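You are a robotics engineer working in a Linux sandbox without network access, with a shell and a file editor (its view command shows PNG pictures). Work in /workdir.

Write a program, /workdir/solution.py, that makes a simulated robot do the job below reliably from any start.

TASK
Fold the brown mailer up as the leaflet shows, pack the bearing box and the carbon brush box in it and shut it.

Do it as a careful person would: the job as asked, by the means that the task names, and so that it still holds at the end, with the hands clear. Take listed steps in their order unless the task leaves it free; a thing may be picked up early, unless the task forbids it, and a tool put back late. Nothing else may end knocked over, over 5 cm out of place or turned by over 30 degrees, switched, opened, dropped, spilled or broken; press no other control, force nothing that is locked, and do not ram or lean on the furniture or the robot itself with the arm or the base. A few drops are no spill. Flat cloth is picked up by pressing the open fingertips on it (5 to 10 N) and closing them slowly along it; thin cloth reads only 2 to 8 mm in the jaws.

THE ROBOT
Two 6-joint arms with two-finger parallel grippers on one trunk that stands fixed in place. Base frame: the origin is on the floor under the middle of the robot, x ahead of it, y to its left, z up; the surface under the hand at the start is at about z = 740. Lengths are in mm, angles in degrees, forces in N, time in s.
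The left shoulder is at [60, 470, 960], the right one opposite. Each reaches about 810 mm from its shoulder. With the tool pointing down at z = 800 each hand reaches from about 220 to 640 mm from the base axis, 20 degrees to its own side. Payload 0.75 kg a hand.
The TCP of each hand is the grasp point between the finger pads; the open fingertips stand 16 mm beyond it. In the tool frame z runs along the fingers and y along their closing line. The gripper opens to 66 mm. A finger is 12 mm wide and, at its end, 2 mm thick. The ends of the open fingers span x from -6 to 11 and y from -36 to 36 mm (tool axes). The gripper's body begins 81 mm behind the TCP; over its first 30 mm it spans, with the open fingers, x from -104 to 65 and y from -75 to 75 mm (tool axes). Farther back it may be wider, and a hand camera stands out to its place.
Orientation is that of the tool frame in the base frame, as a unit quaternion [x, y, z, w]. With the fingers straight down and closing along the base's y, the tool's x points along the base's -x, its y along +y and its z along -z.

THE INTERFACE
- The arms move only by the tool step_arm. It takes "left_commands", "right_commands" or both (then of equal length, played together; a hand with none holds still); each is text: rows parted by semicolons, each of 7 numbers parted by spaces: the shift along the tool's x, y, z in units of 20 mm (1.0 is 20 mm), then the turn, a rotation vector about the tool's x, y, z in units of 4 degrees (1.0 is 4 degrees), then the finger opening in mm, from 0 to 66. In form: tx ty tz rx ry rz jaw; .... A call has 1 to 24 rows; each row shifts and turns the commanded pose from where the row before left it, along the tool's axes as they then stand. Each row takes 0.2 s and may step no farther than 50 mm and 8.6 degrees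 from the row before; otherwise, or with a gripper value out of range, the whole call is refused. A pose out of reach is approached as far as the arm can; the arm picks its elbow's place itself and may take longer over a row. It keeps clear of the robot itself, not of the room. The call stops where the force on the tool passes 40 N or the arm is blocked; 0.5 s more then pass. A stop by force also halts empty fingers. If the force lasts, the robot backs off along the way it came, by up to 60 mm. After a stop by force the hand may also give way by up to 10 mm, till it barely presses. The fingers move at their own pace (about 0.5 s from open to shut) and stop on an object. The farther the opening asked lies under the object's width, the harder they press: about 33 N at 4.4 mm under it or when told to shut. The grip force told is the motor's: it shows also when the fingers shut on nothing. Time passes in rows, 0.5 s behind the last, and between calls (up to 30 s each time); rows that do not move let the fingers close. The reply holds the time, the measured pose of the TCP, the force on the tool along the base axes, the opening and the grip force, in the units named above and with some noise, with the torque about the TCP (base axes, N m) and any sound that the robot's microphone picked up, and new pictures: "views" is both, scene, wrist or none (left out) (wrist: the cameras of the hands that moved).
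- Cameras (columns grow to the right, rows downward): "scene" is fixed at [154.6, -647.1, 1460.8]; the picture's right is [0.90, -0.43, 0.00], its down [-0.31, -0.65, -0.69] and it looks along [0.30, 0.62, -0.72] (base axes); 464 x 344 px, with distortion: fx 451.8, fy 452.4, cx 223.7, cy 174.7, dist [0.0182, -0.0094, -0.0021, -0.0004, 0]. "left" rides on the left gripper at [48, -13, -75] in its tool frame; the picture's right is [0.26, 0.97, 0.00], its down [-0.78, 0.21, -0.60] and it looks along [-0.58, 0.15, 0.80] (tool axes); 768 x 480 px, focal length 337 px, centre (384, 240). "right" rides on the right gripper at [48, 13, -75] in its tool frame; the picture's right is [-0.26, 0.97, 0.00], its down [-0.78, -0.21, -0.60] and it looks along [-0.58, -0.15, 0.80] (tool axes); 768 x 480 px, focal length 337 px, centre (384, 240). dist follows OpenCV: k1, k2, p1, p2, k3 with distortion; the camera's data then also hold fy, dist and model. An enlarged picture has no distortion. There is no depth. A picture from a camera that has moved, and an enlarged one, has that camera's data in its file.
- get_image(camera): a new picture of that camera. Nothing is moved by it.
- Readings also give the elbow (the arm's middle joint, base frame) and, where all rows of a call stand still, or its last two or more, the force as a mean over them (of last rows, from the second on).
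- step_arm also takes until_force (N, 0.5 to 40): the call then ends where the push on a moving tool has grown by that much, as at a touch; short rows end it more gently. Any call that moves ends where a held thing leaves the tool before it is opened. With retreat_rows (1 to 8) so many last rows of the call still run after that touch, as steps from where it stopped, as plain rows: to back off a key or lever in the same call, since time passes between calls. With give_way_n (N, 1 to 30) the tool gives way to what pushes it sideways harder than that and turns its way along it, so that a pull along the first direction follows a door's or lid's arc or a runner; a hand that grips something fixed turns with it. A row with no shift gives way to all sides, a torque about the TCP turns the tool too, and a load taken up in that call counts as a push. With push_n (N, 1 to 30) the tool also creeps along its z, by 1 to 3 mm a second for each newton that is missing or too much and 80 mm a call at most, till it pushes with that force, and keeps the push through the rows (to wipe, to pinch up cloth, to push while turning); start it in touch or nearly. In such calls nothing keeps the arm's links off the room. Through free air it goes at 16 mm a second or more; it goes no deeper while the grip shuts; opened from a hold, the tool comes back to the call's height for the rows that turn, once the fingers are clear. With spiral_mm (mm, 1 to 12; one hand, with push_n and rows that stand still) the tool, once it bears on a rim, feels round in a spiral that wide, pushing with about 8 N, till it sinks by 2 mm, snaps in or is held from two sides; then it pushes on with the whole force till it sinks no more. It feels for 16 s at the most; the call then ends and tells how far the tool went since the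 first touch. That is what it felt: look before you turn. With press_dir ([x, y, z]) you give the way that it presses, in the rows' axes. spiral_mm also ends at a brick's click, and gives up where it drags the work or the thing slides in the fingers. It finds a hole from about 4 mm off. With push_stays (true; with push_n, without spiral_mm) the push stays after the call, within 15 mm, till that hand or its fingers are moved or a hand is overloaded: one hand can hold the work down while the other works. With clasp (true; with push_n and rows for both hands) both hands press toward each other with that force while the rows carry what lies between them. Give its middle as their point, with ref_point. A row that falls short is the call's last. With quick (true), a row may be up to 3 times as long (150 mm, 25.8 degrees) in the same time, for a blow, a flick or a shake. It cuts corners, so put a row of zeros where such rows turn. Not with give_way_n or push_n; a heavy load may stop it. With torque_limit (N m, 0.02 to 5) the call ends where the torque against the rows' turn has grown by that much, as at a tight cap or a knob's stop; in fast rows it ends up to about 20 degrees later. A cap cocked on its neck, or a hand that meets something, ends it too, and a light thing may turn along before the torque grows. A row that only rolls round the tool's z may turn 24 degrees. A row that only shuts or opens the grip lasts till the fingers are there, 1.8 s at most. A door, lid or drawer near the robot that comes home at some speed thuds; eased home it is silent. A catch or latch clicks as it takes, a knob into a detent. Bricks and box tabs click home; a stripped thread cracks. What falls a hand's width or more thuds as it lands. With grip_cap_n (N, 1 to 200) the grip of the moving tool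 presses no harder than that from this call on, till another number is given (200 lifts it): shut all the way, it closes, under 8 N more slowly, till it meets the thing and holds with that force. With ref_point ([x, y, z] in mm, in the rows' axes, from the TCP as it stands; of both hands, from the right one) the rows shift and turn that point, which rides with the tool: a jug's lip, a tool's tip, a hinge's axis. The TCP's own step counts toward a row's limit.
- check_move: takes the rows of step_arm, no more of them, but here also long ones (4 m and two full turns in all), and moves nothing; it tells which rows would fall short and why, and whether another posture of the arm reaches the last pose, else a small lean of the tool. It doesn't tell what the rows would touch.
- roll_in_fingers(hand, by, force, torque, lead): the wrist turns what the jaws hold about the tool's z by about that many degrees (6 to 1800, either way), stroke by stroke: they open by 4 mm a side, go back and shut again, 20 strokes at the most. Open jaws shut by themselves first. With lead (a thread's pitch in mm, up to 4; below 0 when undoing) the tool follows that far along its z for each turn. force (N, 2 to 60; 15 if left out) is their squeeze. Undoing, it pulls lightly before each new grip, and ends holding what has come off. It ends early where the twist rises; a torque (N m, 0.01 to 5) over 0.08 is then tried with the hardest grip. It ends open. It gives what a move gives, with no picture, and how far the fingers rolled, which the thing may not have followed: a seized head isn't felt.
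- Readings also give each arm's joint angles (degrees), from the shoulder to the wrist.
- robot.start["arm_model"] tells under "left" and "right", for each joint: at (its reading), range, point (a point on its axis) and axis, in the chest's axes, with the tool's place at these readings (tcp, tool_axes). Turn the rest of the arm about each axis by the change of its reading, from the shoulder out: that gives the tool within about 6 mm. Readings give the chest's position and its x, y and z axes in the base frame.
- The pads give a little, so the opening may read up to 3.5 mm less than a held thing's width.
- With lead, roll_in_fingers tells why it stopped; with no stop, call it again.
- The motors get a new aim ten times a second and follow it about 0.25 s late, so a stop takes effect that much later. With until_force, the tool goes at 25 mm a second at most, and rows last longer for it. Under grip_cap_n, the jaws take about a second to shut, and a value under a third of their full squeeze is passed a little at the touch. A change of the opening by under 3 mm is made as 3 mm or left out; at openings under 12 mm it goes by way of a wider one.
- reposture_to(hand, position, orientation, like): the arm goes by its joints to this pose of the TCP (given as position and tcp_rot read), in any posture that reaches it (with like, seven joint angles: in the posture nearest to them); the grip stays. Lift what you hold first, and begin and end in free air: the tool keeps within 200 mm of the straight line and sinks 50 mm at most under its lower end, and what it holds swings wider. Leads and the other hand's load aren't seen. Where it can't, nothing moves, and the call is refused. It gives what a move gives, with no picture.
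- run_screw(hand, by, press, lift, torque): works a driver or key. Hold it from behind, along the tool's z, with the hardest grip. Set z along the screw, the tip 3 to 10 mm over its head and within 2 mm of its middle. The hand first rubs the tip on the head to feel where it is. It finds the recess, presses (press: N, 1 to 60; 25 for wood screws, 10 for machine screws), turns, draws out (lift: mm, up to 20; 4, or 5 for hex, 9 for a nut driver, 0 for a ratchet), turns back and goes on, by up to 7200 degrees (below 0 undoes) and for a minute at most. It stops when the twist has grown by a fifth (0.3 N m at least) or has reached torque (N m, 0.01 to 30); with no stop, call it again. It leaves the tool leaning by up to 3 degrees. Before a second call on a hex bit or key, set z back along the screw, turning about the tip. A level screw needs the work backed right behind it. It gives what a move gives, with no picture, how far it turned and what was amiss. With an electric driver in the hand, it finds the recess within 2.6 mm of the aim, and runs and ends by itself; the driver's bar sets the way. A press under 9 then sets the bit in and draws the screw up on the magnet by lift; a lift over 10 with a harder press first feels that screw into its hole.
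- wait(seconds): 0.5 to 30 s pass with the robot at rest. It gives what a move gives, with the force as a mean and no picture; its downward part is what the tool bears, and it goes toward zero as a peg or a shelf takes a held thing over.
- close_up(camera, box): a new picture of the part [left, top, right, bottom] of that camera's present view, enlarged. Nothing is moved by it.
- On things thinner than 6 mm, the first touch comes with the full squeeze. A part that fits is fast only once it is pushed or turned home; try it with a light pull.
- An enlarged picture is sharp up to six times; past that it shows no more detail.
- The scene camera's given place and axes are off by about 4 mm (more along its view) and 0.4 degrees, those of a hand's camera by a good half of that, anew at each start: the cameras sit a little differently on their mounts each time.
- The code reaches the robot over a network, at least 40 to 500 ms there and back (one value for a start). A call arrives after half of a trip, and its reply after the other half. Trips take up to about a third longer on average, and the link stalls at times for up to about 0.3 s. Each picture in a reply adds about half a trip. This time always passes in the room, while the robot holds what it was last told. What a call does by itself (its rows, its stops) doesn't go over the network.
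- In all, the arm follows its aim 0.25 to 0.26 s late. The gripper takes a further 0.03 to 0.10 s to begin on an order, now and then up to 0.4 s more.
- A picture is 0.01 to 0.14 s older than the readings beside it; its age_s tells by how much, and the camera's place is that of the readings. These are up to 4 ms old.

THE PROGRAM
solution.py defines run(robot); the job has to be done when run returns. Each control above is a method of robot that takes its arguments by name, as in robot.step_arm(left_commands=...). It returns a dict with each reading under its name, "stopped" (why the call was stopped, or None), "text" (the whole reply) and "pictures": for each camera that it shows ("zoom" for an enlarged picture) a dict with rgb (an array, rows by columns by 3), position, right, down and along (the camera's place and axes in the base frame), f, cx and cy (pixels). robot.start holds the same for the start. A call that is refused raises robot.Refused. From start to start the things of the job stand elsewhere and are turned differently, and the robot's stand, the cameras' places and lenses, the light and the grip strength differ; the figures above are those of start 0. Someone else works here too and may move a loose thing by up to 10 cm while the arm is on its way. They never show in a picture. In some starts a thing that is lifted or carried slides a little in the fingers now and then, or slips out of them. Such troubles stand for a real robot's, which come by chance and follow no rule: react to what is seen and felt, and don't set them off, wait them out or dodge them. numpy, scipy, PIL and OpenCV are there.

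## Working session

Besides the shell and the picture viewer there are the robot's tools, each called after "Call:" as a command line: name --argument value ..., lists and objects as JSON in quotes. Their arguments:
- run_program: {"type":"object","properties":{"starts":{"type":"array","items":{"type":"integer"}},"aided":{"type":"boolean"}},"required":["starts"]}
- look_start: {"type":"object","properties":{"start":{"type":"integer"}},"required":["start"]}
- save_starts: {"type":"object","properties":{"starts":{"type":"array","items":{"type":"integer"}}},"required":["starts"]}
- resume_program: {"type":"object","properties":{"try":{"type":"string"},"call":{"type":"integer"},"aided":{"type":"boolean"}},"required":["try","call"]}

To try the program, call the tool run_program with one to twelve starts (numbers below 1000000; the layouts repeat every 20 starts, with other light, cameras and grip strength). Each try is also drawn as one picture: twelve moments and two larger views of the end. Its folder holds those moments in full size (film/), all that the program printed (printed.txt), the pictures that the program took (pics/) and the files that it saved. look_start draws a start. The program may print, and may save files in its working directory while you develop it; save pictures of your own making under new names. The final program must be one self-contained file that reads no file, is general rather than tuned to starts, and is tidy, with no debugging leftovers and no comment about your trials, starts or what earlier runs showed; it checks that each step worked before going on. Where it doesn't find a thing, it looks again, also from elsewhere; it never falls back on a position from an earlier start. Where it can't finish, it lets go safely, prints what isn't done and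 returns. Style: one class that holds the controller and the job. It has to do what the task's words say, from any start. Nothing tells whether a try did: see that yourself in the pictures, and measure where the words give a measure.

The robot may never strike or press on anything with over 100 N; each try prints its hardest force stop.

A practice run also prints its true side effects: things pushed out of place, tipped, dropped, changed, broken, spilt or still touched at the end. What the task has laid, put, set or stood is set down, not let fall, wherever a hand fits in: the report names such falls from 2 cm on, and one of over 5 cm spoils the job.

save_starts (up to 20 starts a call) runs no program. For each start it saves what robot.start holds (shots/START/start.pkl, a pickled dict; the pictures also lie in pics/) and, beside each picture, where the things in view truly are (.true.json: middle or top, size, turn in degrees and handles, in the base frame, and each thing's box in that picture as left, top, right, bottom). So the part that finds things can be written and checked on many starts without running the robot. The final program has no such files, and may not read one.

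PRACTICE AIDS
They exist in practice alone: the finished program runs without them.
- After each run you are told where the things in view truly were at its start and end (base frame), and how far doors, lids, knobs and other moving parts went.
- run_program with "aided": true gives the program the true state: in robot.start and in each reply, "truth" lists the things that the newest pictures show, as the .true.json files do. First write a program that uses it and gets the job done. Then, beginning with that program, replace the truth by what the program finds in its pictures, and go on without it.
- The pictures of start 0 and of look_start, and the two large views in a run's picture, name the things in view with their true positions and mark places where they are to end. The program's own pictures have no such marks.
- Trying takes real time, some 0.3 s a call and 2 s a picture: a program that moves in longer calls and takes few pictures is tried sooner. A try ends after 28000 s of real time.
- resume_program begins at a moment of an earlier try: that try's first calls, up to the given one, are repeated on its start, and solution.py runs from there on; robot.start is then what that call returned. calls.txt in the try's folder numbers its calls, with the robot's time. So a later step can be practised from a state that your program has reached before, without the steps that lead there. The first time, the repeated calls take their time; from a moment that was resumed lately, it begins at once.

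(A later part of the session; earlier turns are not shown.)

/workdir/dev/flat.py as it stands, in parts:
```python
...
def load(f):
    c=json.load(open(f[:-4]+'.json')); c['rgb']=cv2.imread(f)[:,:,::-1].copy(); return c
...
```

```bash
cd /workdir && ls -la . dev tools runs
```

```text
.:
total 44
drwxr-xr-x  9 agent agent 4096 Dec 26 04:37 .
drwxr-xr-x 22 root  root  4096 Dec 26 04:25 ..
drwxr-xr-x  3 agent agent 4096 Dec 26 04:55 dev
drwxr-xr-x  2 agent agent 4096 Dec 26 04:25 pics
drwxr-xr-x 12 agent agent 4096 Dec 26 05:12 runs
drwxr-xr-x 22 agent agent 4096 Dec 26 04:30 shots
-rw-r--r--  1 agent agent  741 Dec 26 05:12 solution.py
drwxr-xr-x  3 agent agent 4096 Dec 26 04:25 start0
drwxr-xr-x  2 agent agent 4096 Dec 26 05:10 tools
drwxr-xr-x  2 agent agent 4096 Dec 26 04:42 view

dev:
total 52
drwxr-xr-x 3 agent agent  4096 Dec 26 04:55 .
drwxr-xr-x 9 agent agent  4096 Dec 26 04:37 ..
drwxr-xr-x 2 agent agent  4096 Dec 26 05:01 __pycache__
-rw-r--r-- 1 agent agent  4248 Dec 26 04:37 base.py
-rw-r--r-- 1 agent agent  2562 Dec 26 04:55 calib.py
-rw-r--r-- 1 agent agent 12564 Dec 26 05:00 core.py
-rw-r--r-- 1 agent agent  3800 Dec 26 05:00 dbg.py
-rw-r--r-- 1 agent agent  4434 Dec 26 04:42 flat.py

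runs:
total 48
drwxr-xr-x 12 agent agent 4096 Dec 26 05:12 .
drwxr-xr-x  9 agent agent 4096 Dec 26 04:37 ..
drwxr-xr-x  4 agent agent 4096 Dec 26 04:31 002_start0
drwxr-xr-x  4 agent agent 4096 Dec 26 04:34 003_start13
drwxr-xr-x  4 agent agent 4096 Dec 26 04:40 004_start15
drwxr-xr-x  4 agent agent 4096 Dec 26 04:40 004_start2
drwxr-xr-x  4 agent agent 4096 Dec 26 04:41 004_start7
drwxr-xr-x  4 agent agent 4096 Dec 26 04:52 005_start13
drwxr-xr-x  5 agent agent 4096 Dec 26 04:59 006_start15
drwxr-xr-x  5 agent agent 4096 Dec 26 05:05 007_start15
drwxr-xr-x  5 agent agent 4096 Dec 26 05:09 008_start15
drwxr-xr-x  5 agent agent 4096 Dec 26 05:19 009_start15

tools:
total 48
drwxr-xr-x 2 agent agent 4096 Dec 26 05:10 .
drwxr-xr-x 9 agent agent 4096 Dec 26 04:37 ..
-rw-r--r-- 1 agent agent  662 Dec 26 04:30 a1.py
-rw-r--r-- 1 agent agent 1457 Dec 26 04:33 a2.py
-rw-r--r-- 1 agent agent 1488 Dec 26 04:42 cal1.py
-rw-r--r-- 1 agent agent 2019 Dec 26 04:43 cal2.py
-rw-r--r-- 1 agent agent 1680 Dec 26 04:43 cal3.py
-rw-r--r-- 1 agent agent  611 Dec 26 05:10 env.py
-rw-r--r-- 1 agent agent 1645 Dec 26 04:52 grip.py
-rw-r--r-- 1 agent agent  857 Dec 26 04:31 mont.py
-rw-r--r-- 1 agent agent 1404 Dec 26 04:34 rect.py
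-rw-r--r-- 1 agent agent  594 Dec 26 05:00 v.py
```

```bash
cd /workdir && cat dev/core.py dev/calib.py
```

```text
import cv2
import numpy as np
from scipy import ndimage

HANDS = ("left", "right")
SIDE = {"left": -1, "right": 1}
JOINTS = [0, 1, 3, 4, 5, 6]
TABLE = 740.0
EX, EY, EZ = np.eye(3)
DOWN = np.diag([-1.0, 1.0, -1.0])


def vec(*values):
    return np.array(values, float)


def unit(v):
    v = np.asarray(v, float)
    return v / np.linalg.norm(v)


def turn(degrees):
    """Rotation matrix of a rotation vector given in degrees."""
    return cv2.Rodrigues(np.radians(np.asarray(degrees, float)))[0]


def turn_of(R):
    """Rotation vector, in degrees, of a rotation matrix."""
    w = vec(R[2, 1] - R[1, 2], R[0, 2] - R[2, 0], R[1, 0] - R[0, 1]) / 2
    if np.trace(R) > 2.9:
        s = np.linalg.norm(w)
        return np.degrees(w * (np.arcsin(s) / s if s > 1e-9 else 1))
    return np.degrees(cv2.Rodrigues(np.ascontiguousarray(R))[0].ravel())


def frame(R=np.eye(3), p=(0, 0, 0)):
    T = np.eye(4)
    T[:3, :3], T[:3, 3] = R, p
    return T


def nudge(x):
    """Frame of a shift x[:3] in mm and a turn x[3:6] in degrees."""
    return frame(turn(x[3:6]), x[:3])


def offset_of(T):
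    return np.r_[T[:3, 3], turn_of(T[:3, :3])]


def inverse(T):
    return frame(T[:3, :3].T, -T[:3, :3].T @ T[:3, 3])


def apply(T, points):
    return np.asarray(points, float) @ T[:3, :3].T + T[:3, 3]


def about(axis, point, degrees):
    R = turn(np.asarray(axis, float) * degrees)
    return frame(R, point - R @ point)


def square(M):
    u, _, v = np.linalg.svd(np.asarray(M, float))
    return u @ v


def from_quaternion(q):
    q = unit(q) * (1 if q[3] >= 0 else -1)
    s = np.linalg.norm(q[:3])
    return turn(q[:3] / max(s, 1e-12) * np.degrees(2 * np.arctan2(s, q[3])))


def to_quaternion(R):
    w = np.radians(turn_of(R))
    a = np.linalg.norm(w)
    return [*(w / max(a, 1e-12) * np.sin(a / 2)), np.cos(a / 2)]


def heading(azimuth, tilt):
    """Direction that leans by tilt from straight down toward azimuth."""
    a, t = np.radians([azimuth, tilt])
    return vec(np.sin(t) * np.cos(a), np.sin(t) * np.sin(a), -np.cos(t))


def aim(z, x=None, y=None):
    """Tool axes with the fingers along z, and x or y as near as can be to the one given."""
    z = unit(z)
    y = unit(np.cross(z, x)) if x is not None else np.cross(z, unit(np.cross(y, z)))
    return np.stack([np.cross(y, z), y, z], 1)


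def blend(A, B, f):
    return frame(A[:3, :3] @ turn(f * turn_of(A[:3, :3].T @ B[:3, :3])), A[:3, 3] + f * (B[:3, 3] - A[:3, 3]))


def jacobian(f, x, h=0.01):
    r = f(x)
    return r, np.stack([(f(x + h * e) - r) / h for e in np.eye(len(x))], 1)


def camera_frame(picture):
    return frame(square(np.array([picture["right"], picture["down"], picture["along"]]).T), picture["position"])


def project(picture, C, points):
    d = (np.asarray(points, float) - C[:3, 3]) @ C[:3, :3]
    z = np.maximum(d[..., 2], 1.0)
    x, y = d[..., 0] / z, d[..., 1] / z
    if picture.get("dist") is not None and len(picture["dist"]) == 5:
        k1, k2, p1, p2, k3 = picture["dist"]
        r = np.minimum(x * x + y * y, 2.0)
        s = 1 + r * (k1 + r * (k2 + r * k3))
        x, y = x * s + 2 * p1 * x * y + p2 * (r + 2 * x * x), y * s + p1 * (r + 2 * y * y) + 2 * p2 * x * y
    return np.stack([picture["cx"] + picture["f"] * x, picture["cy"] + picture.get("fy", picture["f"]) * y], -1)


def sample(image, uv):
    return ndimage.map_coordinates(image, [uv[..., 1], uv[..., 0]], order=1, mode="nearest")


# Spread of an arm's errors: joint zeros, foot, camera mount, upper arm and forearm length.
ARM_SPREAD = np.r_[1.5, 1.0, 1.0, 3, 3, 3, 4, 4, 4, 0.5, 0.5, 0.5, 3, 3, 3, 0.25, 0.25, 0.25, 1.5, 1.5]
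# Joint reading less command while a joint runs forward, and while it runs backward.
LAG = np.array([[-0.2, 0.1, -0.05, -0.2, -0.35, -0.15], [0.2, 2.4, 0.95, 0.2, 0.25, 0.25]])
LAG_RANGE = np.array([[0.15, 0.4, 0.4, 0.15, 0.3, 0.15], [0.15, 0.7, 0.6, 0.15, 0.3, 0.15]])


class Failed(Exception):
    pass


class Core:
    def __init__(self, robot):
        self.robot = robot
        self.reply = dict(robot.start)
        self.model = {}
        for hand in HANDS:
            m = robot.start["arm_model"][hand]
            chest = vec(0, 0, round(robot.start["chest position"][2]))
            self.model[hand] = dict(
                zero=np.array(m["at"])[JOINTS], range=np.array(m["range"])[JOINTS],
                points=np.array(m["point"])[JOINTS] + chest, axes=np.array([unit(m["axis"][j]) for j in JOINTS]),
                tool=frame(square(np.array(m["tool_axes"]).T), m["tcp"] + chest))
        self.mount = {h: inverse(self.reading(h)) @ camera_frame(robot.start["pictures"][h]) for h in HANDS}
        for h in HANDS:
            s = SIDE[h]
            self.mount[h] = frame(aim([-0.5777, -0.1548 * s, 0.8014], x=[-0.2588 * s, 0.9659, 0]), [47.6, 12.8 * s, -74.5])
        self.errors = {h: np.zeros(20) for h in HANDS}
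        self.lag = {h: LAG.copy() for h in HANDS}
        self.command = {h: self.reading(h) for h in HANDS}
        self.goal = {h: self.joints(h) for h in HANDS}
        self.way = {h: np.zeros(6) for h in HANDS}
        self.jaw = {h: 66.0 for h in HANDS}

    # ---------------------------------------------------------------- arms

    def reading(self, hand):
        return frame(from_quaternion(self.reply[hand + "_tcp_rot"]), self.reply[hand + "_position"])

    def chain(self, hand, q, errors=None):
        """Tool frame and Jacobian (mm and degrees a degree): as the motors reckon, or with the arm's errors."""
        m = self.model[hand]
        T = np.eye(4)
        if errors is not None:
            q = q + errors[:6]
            middle = frame(p=(350, 0, 800))
            T = middle @ nudge(errors[6:12]) @ inverse(middle)
        axes, points = np.zeros((6, 3)), np.zeros((6, 3))
        for j in range(6):
            if errors is not None and j in (2, 4):
                link = unit(m["points"][j] - m["points"][j // 2])
                T = T @ frame(p=link * errors[17 + j // 2])
            axes[j], points[j] = T[:3, :3] @ m["axes"][j], apply(T, m["points"][j])
            T = T @ about(m["axes"][j], m["points"][j], q[j] - m["zero"][j])
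        T = T @ m["tool"]
        return T, np.vstack([np.radians(np.cross(axes, T[:3, 3] - points)).T, axes.T])

    def solve(self, hand, T, q, errors=None):
        """Joint readings near q that bring the tool to T, or None."""
        q, weight = q.copy(), vec(1, 1, 1, 3, 3, 3)
        for _ in range(50):
            now, J = self.chain(hand, q, errors)
            miss = weight * np.r_[T[:3, 3] - now[:3, 3], turn_of(T[:3, :3] @ now[:3, :3].T)]
            if np.abs(miss).max() < 0.02:
                low, high = self.model[hand]["range"].T
                return q if np.all((q > low + 3) & (q < high - 3)) else None
            J = J * weight[:, None]
            step = np.linalg.solve(J.T @ J + 1e-3 * np.eye(6), J.T @ miss)
            q += step * min(1, 15 / np.abs(step).max())
        return None

    def joints(self, hand):
        """The joint readings, sharpened by the finer reading of the tool's place."""
        q = np.array(self.reply[hand + "_joint angles"])[JOINTS]
        T, J = self.chain(hand, q)
        J = J[:3]
        return q + J.T @ np.linalg.solve(J @ J.T + 6 * np.eye(3), np.array(self.reply[hand + "_position"]) - T[:3, 3])

    def tool(self, hand):
        """Where the tool truly is."""
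        return self.chain(hand, self.joints(hand), self.errors[hand])[0]

    def aimed(self, hand):
        """Where the tool was last meant to go."""
        return self.chain(hand, self.goal[hand], self.errors[hand])[0]

    def eye(self, hand, q=None, errors=None):
        errors = self.errors[hand] if errors is None else errors
        q = self.joints(hand) if q is None else q
        return self.chain(hand, q, errors)[0] @ nudge(errors[12:18]) @ self.mount[hand]

    def call(self, name, **arguments):
        reply = getattr(self.robot, name)(**arguments)
        self.reply.update(reply)
        return reply

    def swing(self, hand, q):
        """Goes by the joints to q; this also tells exactly what the arm is commanded to."""
        T = self.chain(hand, q - self.lag[hand].mean(0))[0]
        self.call("reposture_to", hand=hand, position=[float(v) for v in T[:3, 3]],
                  orientation=[float(v) for v in to_quaternion(T[:3, :3])], like=[float(v) for v in np.insert(q, 2, 0)])
        self.command[hand], self.goal[hand], self.way[hand] = T, q.copy(), np.zeros(6)

    def track(self, hand, waypoints, step):
        """Joint readings, row by row, along straight lines through the (frame, jaw) waypoints."""
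        q, here, rows = self.goal[hand], self.aimed(hand), []
        for T, jaw in waypoints:
            gap = offset_of(inverse(here) @ T)
            n = int(np.ceil(max(np.linalg.norm(gap[:3]) / step, np.linalg.norm(gap[3:]) / min(5.0, step * 0.6), 1e-3)))
            for k in range(1, n + 1):
                after = self.solve(hand, blend(here, T, k / n), q, self.errors[hand])
                if after is None or np.abs(after - q).max() > 60:
                    raise Failed(f"the {hand} hand can't reach {np.round(T[:3, 3])}")
                parts = int(np.ceil(np.abs(after - q).max() / 12 + 1e-6))
                rows += [(q + (after - q) * (i + 1) / parts, jaw) for i in range(parts)]
                q = after
            here = T
        return rows

    def play(self, tracks, views="none"):
        """Runs joint tracks, each joint commanded ahead by what its friction holds back."""
        length = max(len(rows) for rows in tracks.values())
        texts = {hand: [] for hand in tracks}
        for k in range(length):
            steps = {}
            for hand, rows in tracks.items():
                q, jaw = rows[min(k, len(rows) - 1)]
                self.way[hand] = np.clip(self.way[hand] + (q - self.goal[hand]) / 0.06, -1, 1)
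                share = (self.way[hand] + 1) / 2
                T = self.chain(hand, q - share * self.lag[hand][0] - (1 - share) * self.lag[hand][1])[0]
                self.goal[hand], self.jaw[hand], steps[hand] = q, jaw, T
            gaps = [offset_of(inverse(self.command[h]) @ T) for h, T in steps.items()]
            parts = int(np.ceil(max(max(np.linalg.norm(g[:3]) / 48, np.linalg.norm(g[3:]) / 8.2, 0.1) for g in gaps)))
            for hand, T in steps.items():
                for i in range(parts):
                    after = blend(self.command[hand], T, 1 / (parts - i))
                    gap = offset_of(inverse(self.command[hand]) @ after)
                    texts[hand].append(" ".join(f"{v:.5f}" for v in [*gap[:3] / 20, *gap[3:] / 4, self.jaw[hand]]))
                    self.command[hand] = after
        length = len(texts[hand])
        for k in range(0, length, 24):
            rows = {h + "_commands": ";".join(t[k:k + 24]) for h, t in texts.items()}
            reply = self.call("step_arm", views=views if k + 24 >= length else "none", **rows)
            if reply["stopped"]:
                for hand in tracks:
                    self.command[hand], self.goal[hand] = self.reading(hand), self.joints(hand)
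                raise Failed("the move was stopped: " + str(reply["stopped"]))
        return reply

    def move(self, step=25, views="none", hold=0, **paths):
        """Moves the named hands through their waypoints: frames, or (frame, jaw)."""
        tracks = {}
        for hand, path in paths.items():
            jaw, waypoints = self.jaw[hand], []
            for item in path:
                T, jaw = item if isinstance(item, tuple) else (item, jaw)
                waypoints.append((T, jaw))
            rows = self.track(hand, waypoints, step)
            tracks[hand] = rows + rows[-1:] * hold
        return self.play(tracks, views)

    def settle(self, hand, within=0.7, tries=4):
        """In free air: learns the joints' lag and corrects until the tool is where it was meant to be."""
        want = self.goal[hand].copy()
        for _ in range(tries):
            q = self.joints(hand)
            lag = self.lag[hand]
            for row, running in enumerate((self.way[hand] > 0.99, self.way[hand] < -0.99)):
                lag[row] += np.where(running, np.clip(q - want, -0.5, 0.5) * 0.7, 0)
            lag[:] = np.clip(lag, LAG - LAG_RANGE, LAG + LAG_RANGE)
            tips = [apply(self.chain(hand, v)[0], [0, 0, 16]) for v in (q, want)]
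            if np.linalg.norm(tips[0] - tips[1]) < within:
                return True
            self.goal[hand] = q
            self.play({hand: [(want, self.jaw[hand])]})
        return False
from core import *
import flat
PARK={'left':frame(DOWN,[300,400,980]),'right':frame(DOWN,[300,-400,980])}
# azimuth of lean (from the hand's own side, inward = 90), tilt, roll, where it looks (x,y toward own side), height
VIEWS=[(0,0,0,40,60,260),(200,25,-70,20,90,190),(100,45,-20,0,100,170),(60,30,-130,60,60,190),(270,15,-100,40,-20,200),(0,25,60,0,0,170),(130,35,70,60,0,170),(180,30,0,80,40,200)]
class Calib(Core):
    def park(self,hand):
        q=self.solve(hand,PARK[hand],vec(15,-15,120,0,75,15),self.errors[hand]); self.swing(hand,q)
    def calibrate(self):
        for h in HANDS: self.park(h)
        self.sights=[]; P,N,_=flat.outline()
        for h in HANDS:
            s=SIDE[h]
            for az,tilt,roll,dx,dy,hgt in VIEWS:
                R=aim(heading(s*az,tilt),x=turn([0,0,-s*roll])@-EX); look=R@vec(-.45,0,.89)
                cam=self.box[:3,3]+vec(dx,-s*dy,0)-look*hgt/-look[2]
                T=frame(R,cam-R@self.mount[h][:3,3]); T[2,3]=max(T[2,3],815)
                q=self.solve(h,T,vec(50,25,100,0,60,50+roll),self.errors[h])
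                if q is None or abs(q[4])<10: print('skip',h,az,tilt,roll,q); continue
                self.swing(h,q); self.call('wait',seconds=.5)
                pic=self.call('get_image',camera=h)['pictures'][h]; pic=dict(pic,rgb=np.asarray(pic['rgb'])); q=self.joints(h)
                C=inverse(self.box)@self.eye(h)
                R1,p1,info=flat.fit(pic,C[:3,:3],C[:3,3],P,N,wide=sum(v[0]==h for v in self.sights)<4)
                k=np.degrees(1/200); cov=info['cov']*np.outer(*[np.r_[k,k,k,1,1,1]]*2)*.5**2
                M=np.zeros((6,6)); M[:3,3:]=R1.T; M[3:,:3]=np.eye(3); cov=M@cov@M.T+np.diag([.25]*3+[.06]*3)**2
                self.sights.append((h,q,frame(R1,p1),np.linalg.cholesky(np.linalg.inv(cov)).T))
                miss=offset_of(inverse(C)@frame(R1,p1))
                self.adjust(); print(h[0],q.round(0),info['n'],'%.2f'%info['rms'],miss)
            self.park(h)
    def adjust(self):
        box=self.box
        def res(x):
            e=dict(left=x[:20],right=x[20:40]); B=inverse(box@nudge(np.r_[x[40:42],0,0,0,x[42]]))
            return np.concatenate([W@offset_of(inverse(C)@B@self.eye(h,q,e[h])) for h,q,C,W in self.sights]+[x[:40]/np.tile(ARM_SPREAD,2),x[40:]/vec(30,30,5)])
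        x=np.r_[self.errors['left'],self.errors['right'],0,0,0]
        for _ in range(2):
            r,J=jacobian(res,x); x-=np.linalg.lstsq(J,r,rcond=None)[0]
        self.errors=dict(left=x[:20],right=x[20:40]); self.box=box@nudge(np.r_[x[40:42],0,0,0,x[42]]); self.chi=res(x)
```

```bash
cd /workdir && cat dev/dbg.py dev/flat.py solution.py tools/v.py tools/mont.py
```

```text
import sys, pickle, os, glob, time
sys.path[:0]=['/workdir/dev','/workdir/tools']
import numpy as np
np.set_printoptions(suppress=True,precision=1,linewidth=200)
from core import *
SHORT={'front wall':'F','back wall':'B','lid':'L','tuck flap':'T'}
for s in('left','right'):
    for n,k in(('front ear','fe'),('back ear','be'),('outer wall','o'),('wall top','t'),('inner wall','i'),('lid wing','w')): SHORT[s+' '+n]=s[0]+k
class Debug:
    """logs every call with the controller's state, so that a resumed try can load it"""
    def call(self,name,**a):
        r=super().call(name,**a)
        self.ncall=getattr(self,'ncall',0)+1
        for t in r.get('truth') or []: self.truth[t['name']]=dict(t,call=self.ncall)
        self.fresh=[t['name'] for t in r.get('truth') or []] if r.get('pictures') else getattr(self,'fresh',[])
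        with open('log.pkl','ab') as f: pickle.dump(dict(n=self.ncall,name=name,args=a,reply={k:v for k,v in r.items() if k!='pictures'},goal={h:self.goal[h].copy() for h in HANDS},command={h:self.command[h].copy() for h in HANDS},way={h:self.way[h].copy() for h in HANDS}),f)
        for k,p in (r.get('pictures') or {}).items():
            os.makedirs('my',exist_ok=True)
            cv2.imwrite(f'my/{self.ncall:04d}_{k}.png',np.ascontiguousarray(np.asarray(p['rgb'])[:,:,::-1]))
            pickle.dump(({x:y for x,y in p.items() if x!='rgb'},self.state()),open(f'my/{self.ncall:04d}_{k}.pkl','wb'))
        return r
    def state(self): 
        d={k:v for k,v in self.__dict__.items() if k!='robot'}; d['reply']={k:v for k,v in self.reply.items() if k!='pictures'}; return d
    def mark(self,name):
        pickle.dump(self.state(),open(f'state_{name}.pkl','wb')); print(f'MARK {name} call {self.ncall}')
    @classmethod
    def begin(cls,robot,state=None):
        if state:
            s=cls.__new__(cls); s.__dict__.update(pickle.load(open(state,'rb'))); s.robot=robot; s.reply.update(robot.start)
        else:
            s=cls(robot); s.truth={t['name']:dict(t,call=0) for t in robot.start.get('truth',[])}; s.ncall=0
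        return s
    def true_box(self):
        t=self.truth['brown mailer']; return frame(turn([0,0,t['yaw']]),[t['centre'][0],t['centre'][1],740])
    def angles_text(self):
        t=self.truth['brown mailer']
        return ' '.join(f"{SHORT[n[13:]]}{self.truth[n]['now']:.0f}" for n in sorted(self.fresh) if n[13:] in SHORT and abs(self.truth[n]['now'])>.6)+f" box{[int(v) for v in t['centre']]}{t['yaw']:.0f}"+(f" tilt{t['tilt']}" if t.get('tilt') else '')
    def peek(self,tag='',hands=(),zoom=True,wide=230,centre=(0,30,30)):
        c=self.robot.start['pictures']['scene'] if 'scene' in (self.robot.start.get('pictures') or {}) else None
        if c is not None: self.scam={k:v for k,v in c.items() if k!='rgb'}
        c=self.scam; C=camera_frame(c); P=apply(self.true_box(),centre); u=project(c,C,P); hw=wide*c['f']/np.linalg.norm(P-C[:3,3])
        b=[max(0,u[0]-hw),max(0,u[1]-hw*.75),min(464,u[0]+hw),min(344,u[1]+hw*.75)]
        self.call('close_up',camera='scene',box=[int(v) for v in b])
        s=''
        for h in hands:
            B=inverse(self.box); s+=f" {h[0]}:{apply(B@self.tool(h),self.tip(h))} miss{apply(B@self.tool(h),self.tip(h))-apply(B@self.aimed(h),self.tip(h))} F{np.array(self.reply[h+'_force']).round(0)} w{self.reply[h+'_grip_width']:.0f}"
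        print(self.ncall,tag,self.angles_text(),s)
    def tip(self,h): return self.__dict__.setdefault('_tip',{}).get(h,vec(5,0,16))
    def at(self,h,p,R,finger=0,jaw=0):
        t=vec(5,finger*(jaw/2+.7),16); self.__dict__.setdefault('_tip',{})[h]=t
        return (self.box@frame(R,np.array(p,float)-R@t),jaw)
    def sync_box(self,first=False):
        if first: self.W=self.box@inverse(self.true_box())
        else: self.box=self.W@self.true_box()
import numpy as np, cv2, json
from scipy.spatial.transform import Rotation as Rot
from scipy import ndimage as ndi
def load(f):
    c=json.load(open(f[:-4]+'.json')); c['rgb']=cv2.imread(f)[:,:,::-1].copy(); return c
def camRp(c):
    R=Rot.from_matrix(np.array([c['right'],c['down'],c['along']]).T).as_matrix(); return R,np.array(c['position'],float)
def proj(c,R,p,P):
    d=(P-p)@R; z=np.maximum(d[...,2],1e-3); x=d[...,0]/z;y=d[...,1]/z
    if c.get('dist') is not None and len(c['dist']):
        k1,k2,p1,p2,k3=c['dist']; r2=np.minimum(x*x+y*y,2); s=1+k1*r2+k2*r2*r2+k3*r2**3
        x,y=x*s+2*p1*x*y+p2*(r2+2*x*x), y*s+p1*(r2+2*y*y)+2*p2*x*y
    return np.stack([c['cx']+c['f']*x,c['cy']+c.get('fy',c['f'])*y],-1)
HALF=[(0,-100.5),(5.4,-102),(9.3,-106),(10.8,-111.4),(90,-111.4),(90,-109),(116.5,-107.5),(142,-93.5),(142,-63.5),(138,-59.6),None,(148.3,-57.7),(148.3,-54),(155.1,-53.6),(207.4,-50.7),(207.4,-42),None,(207.4,-18),(207.4,18),None,(207.4,42),(207.4,50.7),(155.1,53.6),(148.3,54),(148.3,57.7),None,(138,59.6),(142,63.5),(142,93.5),(116.5,107.5),(90,109),None,(89,115.3),(96,118.5),(104,125.5),(113,137.5),(127.3,160.5),(127.3,198),(82,214.5),(82,221.1),(77.3,221.1),(77.3,247.5),(75.6,256),(70.8,263),(63.7,267.8),(55.3,269.5),(0,269.5),None,
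 (84.1,17.9),(84.1,41.8),(89,41.8),(89,17.9),(84.1,17.9),None,(84.1,-41.8),(84.1,-17.9),(89,-17.9),(89,-41.8),(84.1,-41.8)]
def outline(step=4):
    P=[];N=[];S=[]
    for k,(a,b) in enumerate(zip(HALF,HALF[1:])):
        if a is None or b is None: continue
        a=np.array(a);b=np.array(b);L=np.linalg.norm(b-a);n=max(1,int(L/step));t=(b-a)/L
        for i in range(n):
            p=a+(b-a)*(i+.5)/n
            for s in(1,-1): P.append([s*p[0],p[1],3]);N.append([s*t[1],-t[0],0]);S.append(k)
    return np.array(P),np.array(N),np.array(S)
def samp(I,uv): return ndi.map_coordinates(I,[uv[...,1],uv[...,0]],order=1,mode='nearest')
def fit(c,R,p,P,N,wide=40,dbg=None):
    im=c['rgb'].astype(np.float32); F=im[...,0]-im[...,2]; V=cv2.GaussianBlur(im.max(2),(0,0),1)
    H,W=F.shape
    dark=(V<0.38*np.percentile(V,90)).astype(np.uint8); dark=cv2.morphologyEx(dark,cv2.MORPH_OPEN,np.ones((7,7))); dark=cv2.dilate(dark,np.ones((9,9)))
    def geo(R,p):
        uv=proj(c,R,p,P); t=proj(c,R,p,P+np.cross([0,0,1],N))-uv; n=np.stack([t[:,1],-t[:,0]],1); n/=np.linalg.norm(n,axis=1)[:,None]+1e-9
        n*=np.sign(((proj(c,R,p,P+N)-uv)*n).sum(1))[:,None]
        return uv,n
    def okf(uv): 
        o=(uv[...,0]>4)&(uv[...,0]<W-5)&(uv[...,1]>4)&(uv[...,1]<H-5)
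        return o&(dark[np.clip(uv[...,1].astype(int),0,H-1),np.clip(uv[...,0].astype(int),0,W-1)]==0)
    if wide:
        Fb=cv2.GaussianBlur(F,(0,0),4); gx=cv2.Sobel(Fb,-1,1,0);gy=cv2.Sobel(Fb,-1,0,1); best=(-1e9,)
        for rz in(-4,-2,0,2,4):
            for rx in np.arange(-7,7.1,1):
                for ry in np.arange(-7,7.1,1):
                    R1=R@Rot.from_rotvec(np.radians([rx,ry,rz])).as_matrix()
                    if rx==-7 and ry==-7: uv,n=geo(R1,p)
                    uv=proj(c,R1,p,P); o=okf(uv); u=uv[o].astype(int)
                    s=-(gx[u[:,1],u[:,0]]*n[o,0]+gy[u[:,1],u[:,0]]*n[o,1]).sum()
                    if s>best[0]: best=(s,R1)
        R=best[1]
    Fs=cv2.GaussianBlur(F,(0,0),.7)
    for rg in(14,10,7,5,3,3,2):
        uv,n=geo(R,p); s=np.arange(-rg-1,rg+1.01,.5)
        pr=samp(Fs,uv[:,None]+s[None,:,None]*n[:,None]); g=pr[:,:-2]-pr[:,2:]
        k=np.clip(g.argmax(1),1,g.shape[1]-2); i=np.arange(len(k)); a,b,cc=g[i,k-1],g[i,k],g[i,k+1]
        off=s[1:-1][k]+.5*np.clip(.5*(a-cc)/np.minimum(a-2*b+cc,-1e-6),-1,1)
        m=uv+off[:,None]*n; o=okf(uv)&okf(m)&(b>6)&(((P-p)@R[:,2])>20)
        for it in range(3):
            def res(x): return ((proj(c,R@Rot.from_rotvec(x[:3]/200).as_matrix(),p+x[3:],P[o])-m[o])*n[o]).sum(1)
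            r=res(np.zeros(6)); Jm=np.stack([(res(e*.01)-r)/.01 for e in np.eye(6)],1)
            w=1/(1+(r/(rg/4))**2); A=Jm.T@(Jm*w[:,None])+1e-2*np.eye(6); x=-np.linalg.solve(A,Jm.T@(w*r))
            R=R@Rot.from_rotvec(x[:3]/200).as_matrix(); p=p+x[3:]
    if dbg is not None:
        I=c['rgb'].copy()
        for q,oo in zip(proj(c,R,p,P),o):
            if abs(q).max()<2000: cv2.circle(I,(int(round(q[0])),int(round(q[1]))),1,(0,0,255) if oo else (255,0,0),-1)
        dbg.append(I)
    return R,p,dict(n=int(o.sum()),vis=int(okf(uv).sum()),rms=float(np.sqrt((w*r*r).sum()/w.sum())),cov=np.linalg.inv(A),o=o,r=r,m=m,nn=n)
import sys; sys.path.insert(0,'/workdir/dev')
from dbg import *; from calib import *
class D(Debug,Calib): pass
def run(robot):
    d=D.begin(robot,'/workdir/runs/008_start15/state_e1.pkl'); d.sync_box(); d.peek()
    L,R='left','right'
    Rr=aim(heading(180,50),x=-EY); a=lambda *p:d.at(R,p,Rr,-1,66)
    arc=lambda an,r=42:a(155+r*np.cos(np.radians(an)),0,1.5+r*np.sin(np.radians(an)))
    d.move(right=[a(225,0,55),a(225,0,14),arc(20)])
    for pk in (70,90,110,130,150,165):
        d.move(right=[arc(x) for x in range(20,pk+1,5)],step=6); d.peek(f'peak{pk}')
        d.move(right=[arc(x) for x in range(pk,15,-10)],step=10); d.peek('rest')
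    d.call('wait',seconds=30); d.peek('30s')
    d.call('get_image',camera=R)
    d.mark('e2')
import sys,glob; sys.path.insert(0,'tools')
from mont import mont
# v.py [run index from end or name] [kind] [cols] [scale] [from] [to] [stride]
a=sys.argv[1:]+[None]*8
run=sorted(glob.glob('runs/*'),key=lambda r:int(r[5:8]))[-int(a[0] or 1)] if not (a[0] or '').startswith('runs') else a[0]
fs=sorted(f for k in (a[1] or 'zoom').split(',') for f in glob.glob(f'{run}/my/*{k}.png'))
fs=[f for f in fs if int(a[4] or 0)<=int(f.split('/')[-1][:4])<=int(a[5] or 9999)][::int(a[6] or 1)]
mont(fs,'view/m.png',int(a[2] or 4),float(a[3] or 1),[f.split('/')[-1][:-4] for f in fs]); print(run,len(fs))
import sys
from PIL import Image, ImageDraw
def mont(files,out,cols,scale=1.0,labels=None):
    ims=[Image.open(f).convert('RGB') if isinstance(f,str) else Image.fromarray(f) for f in files]
    ims=[i.resize((int(i.width*scale),int(i.height*scale)),Image.LANCZOS) for i in ims]
    w=max(i.width for i in ims);h=max(i.height for i in ims)
    rows=(len(ims)+cols-1)//cols
    M=Image.new('RGB',(w*cols,h*rows))
    d=ImageDraw.Draw(M)
    for k,i in enumerate(ims):
        M.paste(i,(k%cols*w,k//cols*h))
        t=labels[k] if labels else (files[k][-28:] if isinstance(files[k],str) else str(k))
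        d.rectangle([k%cols*w,k//cols*h,k%cols*w+6*len(t)+4,k//cols*h+12],fill=(0,0,0))
        d.text((k%cols*w+2,k//cols*h),t,fill=(255,255,0))
    M.save(out)
if __name__=='__main__':
    mont(sys.argv[4:],sys.argv[1],int(sys.argv[2]),float(sys.argv[3]))
```

View /workdir/start0/pics/000_scene.png

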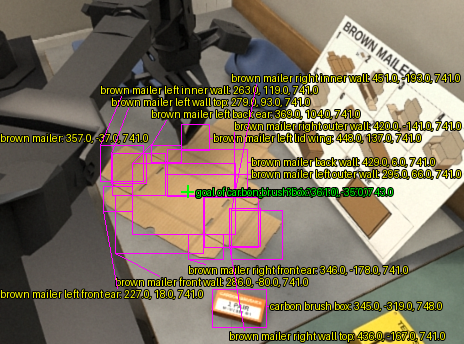

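```bash
cd /workdir && ls shots/15 shots/15/pics runs/009_start15 runs/009_start15/my pics | head -80; cat runs/009_start15/printed.txt; python3 -c "
import json
for t in json.load(open('shots/15/pics/'+sorted(__import__('os').listdir('shots/15/pics'))[2])): print(t)
" | head -40
```

```text
pics:

runs/009_start15:
calls.txt
film
film.png
log.pkl
my
pics
printed.txt
solution.py
state_e2.pkl

runs/009_start15/my:
0079_zoom.pkl
0079_zoom.png
0082_zoom.pkl
0082_zoom.png
0084_zoom.pkl
0084_zoom.png
0086_zoom.pkl
0086_zoom.png
0088_zoom.pkl
0088_zoom.png
0090_zoom.pkl
0090_zoom.png
0092_zoom.pkl
0092_zoom.png
0094_zoom.pkl
0094_zoom.png
0096_zoom.pkl
0096_zoom.png
0099_zoom.pkl
0099_zoom.png
0101_zoom.pkl
0101_zoom.png
0104_zoom.pkl
0104_zoom.png
0106_zoom.pkl
0106_zoom.png
0108_zoom.pkl
0108_zoom.png
0109_right.pkl
0109_right.png

shots/15:
pics
start.pkl

shots/15/pics:
000_left.json
000_left.png
000_left.true.json
000_right.json
000_right.png
000_right.true.json
000_scene.json
000_scene.png
000_scene.true.json
79  ri33 box[346, -6, 741]-90 
82 peak70 ri55 ro6 rt6 box[346, -6, 741]-90 
84 rest ri33 ro1 rt1 box[346, -6, 741]-90 
86 peak90 ri70 ro8 rt10 box[346, -6, 741]-90 
88 rest ri35 ro1 rt1 box[346, -6, 741]-90 
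90 peak110 ri95 ro7 rt12 box[346, -6, 741]-90 
92 rest ri48 ro1 rt1 box[346, -6, 741]-90 
94 peak130 ri122 ro6 rt10 box[346, -6, 741]-90 
96 rest ri62 ro1 rt1 box[346, -6, 741]-90 
99 peak150 ri146 ro1 rt8 box[346, -7, 741]-90 
101 rest ri76 ro1 rt1 box[346, -7, 741]-90 
104 peak165 ri155 rt16 box[346, -7, 741]-90 
106 rest ri85 rt3 box[346, -7, 741]-90 
108 30s ri85 rt3 box[346, -7, 741]-90 
MARK e2 call 109
time_s
things
```

```bash
cd /workdir && ls view runs/002_start0/pics runs/003_start13/pics | head -60; python3 -c "
import json
for t in json.load(open('shots/15/pics/000_scene.true.json'))['things']: print(t)
" | cut -c1-400
```

```text
runs/002_start0/pics:
000_left.json
000_left.png
000_right.json
000_right.png
000_scene.json
000_scene.png
001_zoom.json
001_zoom.png
002_zoom.json
002_zoom.png
003_zoom.json
003_zoom.png
004_zoom.json
004_zoom.png
005_zoom.json
005_zoom.png
006_zoom.json
006_zoom.png

runs/003_start13/pics:
000_left.json
000_left.png
000_right.json
000_right.png
000_scene.json
000_scene.png
007_scene.json
007_scene.png
008_zoom.json
008_zoom.png
009_zoom.json
009_zoom.png
010_zoom.json
010_zoom.png
011_zoom.json
011_zoom.png
012_zoom.json
012_zoom.png
013_zoom.json
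013_zoom.png
014_right.json
014_right.png
014_scene.json
014_scene.png
015_right.json
015_right.png
015_scene.json
015_scene.png
016_right.json
016_right.png
016_scene.json
016_scene.png
017_right.json
017_right.png
017_scene.json
017_scene.png
018_right.json
018_right.png
018_scene.json
{'name': 'brown mailer', 'centre': [341.0, -11.0, 741.0], 'size': [186.0, 113.0, 3.0], 'yaw': -90.0, 'tilt': 0, 'foot_top_z': [740.0, 743.0], 'box': [182, 165, 247, 232]}
{'name': 'bearing box', 'centre': [386.0, 259.0, 749.0], 'size': [52.0, 52.0, 18.0], 'yaw': -69.0, 'tilt': 0, 'foot_top_z': [740.0, 758.0], 'box': [147, 280, 178, 313]}
{'name': 'brown mailer inside', 'top': [345.0, -11.0, 743.0], 'size': [142.0, 86.0], 'yaw': -90.0}
{'name': 'carbon brush box', 'centre': [439.0, -284.0, 748.0], 'size': [85.0, 42.0, 17.0], 'yaw': 115.0, 'tilt': 0, 'foot_top_z': [740.0, 757.0]}
{'name': 'brown mailer right outer wall', 'centre': [341.0, -132.0, 741.0], 'moves': 'turns', 'axis': [-1.0, 0.0, 0.0], 'pivot': [341.0, -104.0, 741.0], 'now': -0.0, 'shut_open': [90.0, 0.0], 'box': [206, 150, 251, 170]}
{'name': 'brown mailer left outer wall', 'centre': [341.0, 110.0, 741.0], 'moves': 'turns', 'axis': [1.0, 0.0, 0.0], 'pivot': [341.0, 82.0, 741.0], 'now': -0.0, 'shut_open': [90.0, 0.0], 'box': [174, 223, 234, 255]}
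{'name': 'brown mailer left wall top', 'centre': [341.0, 141.0, 741.0], 'moves': 'turns', 'axis': [1.0, 0.0, 0.0], 'pivot': [341.0, 137.0, 741.0], 'now': 0.0, 'shut_open': [90.0, 0.0], 'box': [176, 244, 227, 255]}
{'name': 'brown mailer right wall top', 'centre': [341.0, -163.0, 741.0], 'moves': 'turns', 'axis': [-1.0, 0.0, 0.0], 'pivot': [341.0, -159.0, 741.0], 'now': 0.0, 'shut_open': [90.0, 0.0], 'box': [211, 149, 250, 155]}
{'name': 'brown mailer left inner wall', 'centre': [341.0, 171.0, 741.0], 'handles': [[341.0, 191.0, 741.0]], 'moves': 'turns', 'axis': [1.0, 0.0, 0.0], 'pivot': [341.0, 144.0, 741.0], 'now': 0.0, 'shut_open': [90.0, 0.0], 'box': [170, 247, 227, 279]}
{'name': 'brown mailer right inner wall', 'centre': [341.0, -193.0, 741.0], 'handles': [[341.0, -212.0, 741.0]], 'moves': 'turns', 'axis': [-1.0, 0.0, 0.0], 'pivot': [341.0, -166.0, 741.0], 'now': 0.0, 'shut_open': [90.0, 0.0], 'box': [212, 135, 251, 154]}
{'name': 'brown mailer right front ear', 'centre': [258.0, -126.0, 741.0], 'handles': [[262.0, -145.0, 741.0]], 'moves': 'turns', 'axis': [-1.0, 0.0, 0.0], 'pivot': [256.0, -101.0, 741.0], 'now': -0.0, 'shut_open': [90.0, 0.0], 'box': [248, 158, 269, 175]}
{'name': 'brown mailer left front ear', 'centre': [258.0, 104.0, 741.0], 'handles': [[262.0, 124.0, 741.0]], 'moves': 'turns', 'axis': [1.0, 0.0, 0.0], 'pivot': [256.0, 79.0, 741.0], 'now': -0.0, 'shut_open': [90.0, 0.0], 'box': [231, 231, 258, 255]}
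{'name': 'brown mailer right back ear', 'centre': [424.0, -126.0, 741.0], 'handles': [[420.0, -145.0, 741.0]], 'moves': 'turns', 'axis': [-1.0, 0.0, 0.0], 'pivot': [426.0, -101.0, 741.0], 'now': 0.0, 'shut_open': [90.0, 0.0], 'box': [181, 150, 201, 165]}
{'name': 'brown mailer left back ear', 'centre': [424.0, 104.0, 741.0], 'handles': [[420.0, 124.0, 741.0]], 'moves': 'turns', 'axis': [1.0, 0.0, 0.0], 'pivot': [426.0, 79.0, 741.0], 'now': 0.0, 'shut_open': [90.0, 0.0], 'box': [156, 219, 181, 242]}
{'name': 'brown mailer front wall', 'centre': [257.0, -11.0, 741.0], 'moves': 'turns', 'axis': [0.0, 1.0, 0.0], 'pivot': [284.0, -11.0, 741.0], 'now': 0.0, 'shut_open': [90.0, 0.0], 'box': [234, 172, 269, 235]}
{'name': 'brown mailer back wall', 'centre': [425.0, -11.0, 741.0], 'moves': 'turns', 'axis': [0.0, -1.0, 0.0], 'pivot': [397.0, -11.0, 741.0], 'now': -0.0, 'shut_open': [90.0, 0.0], 'box': [157, 163, 202, 223]}
```

```bash
cd /workdir && python3 tools/mont.py view/m.png 3 1 runs/002_start0/pics/00[1-6]_zoom.png; python3 -c "
from PIL import Image; print(Image.open('/workdir/view/m.png').size)"
```

```text
(1392, 696)
```

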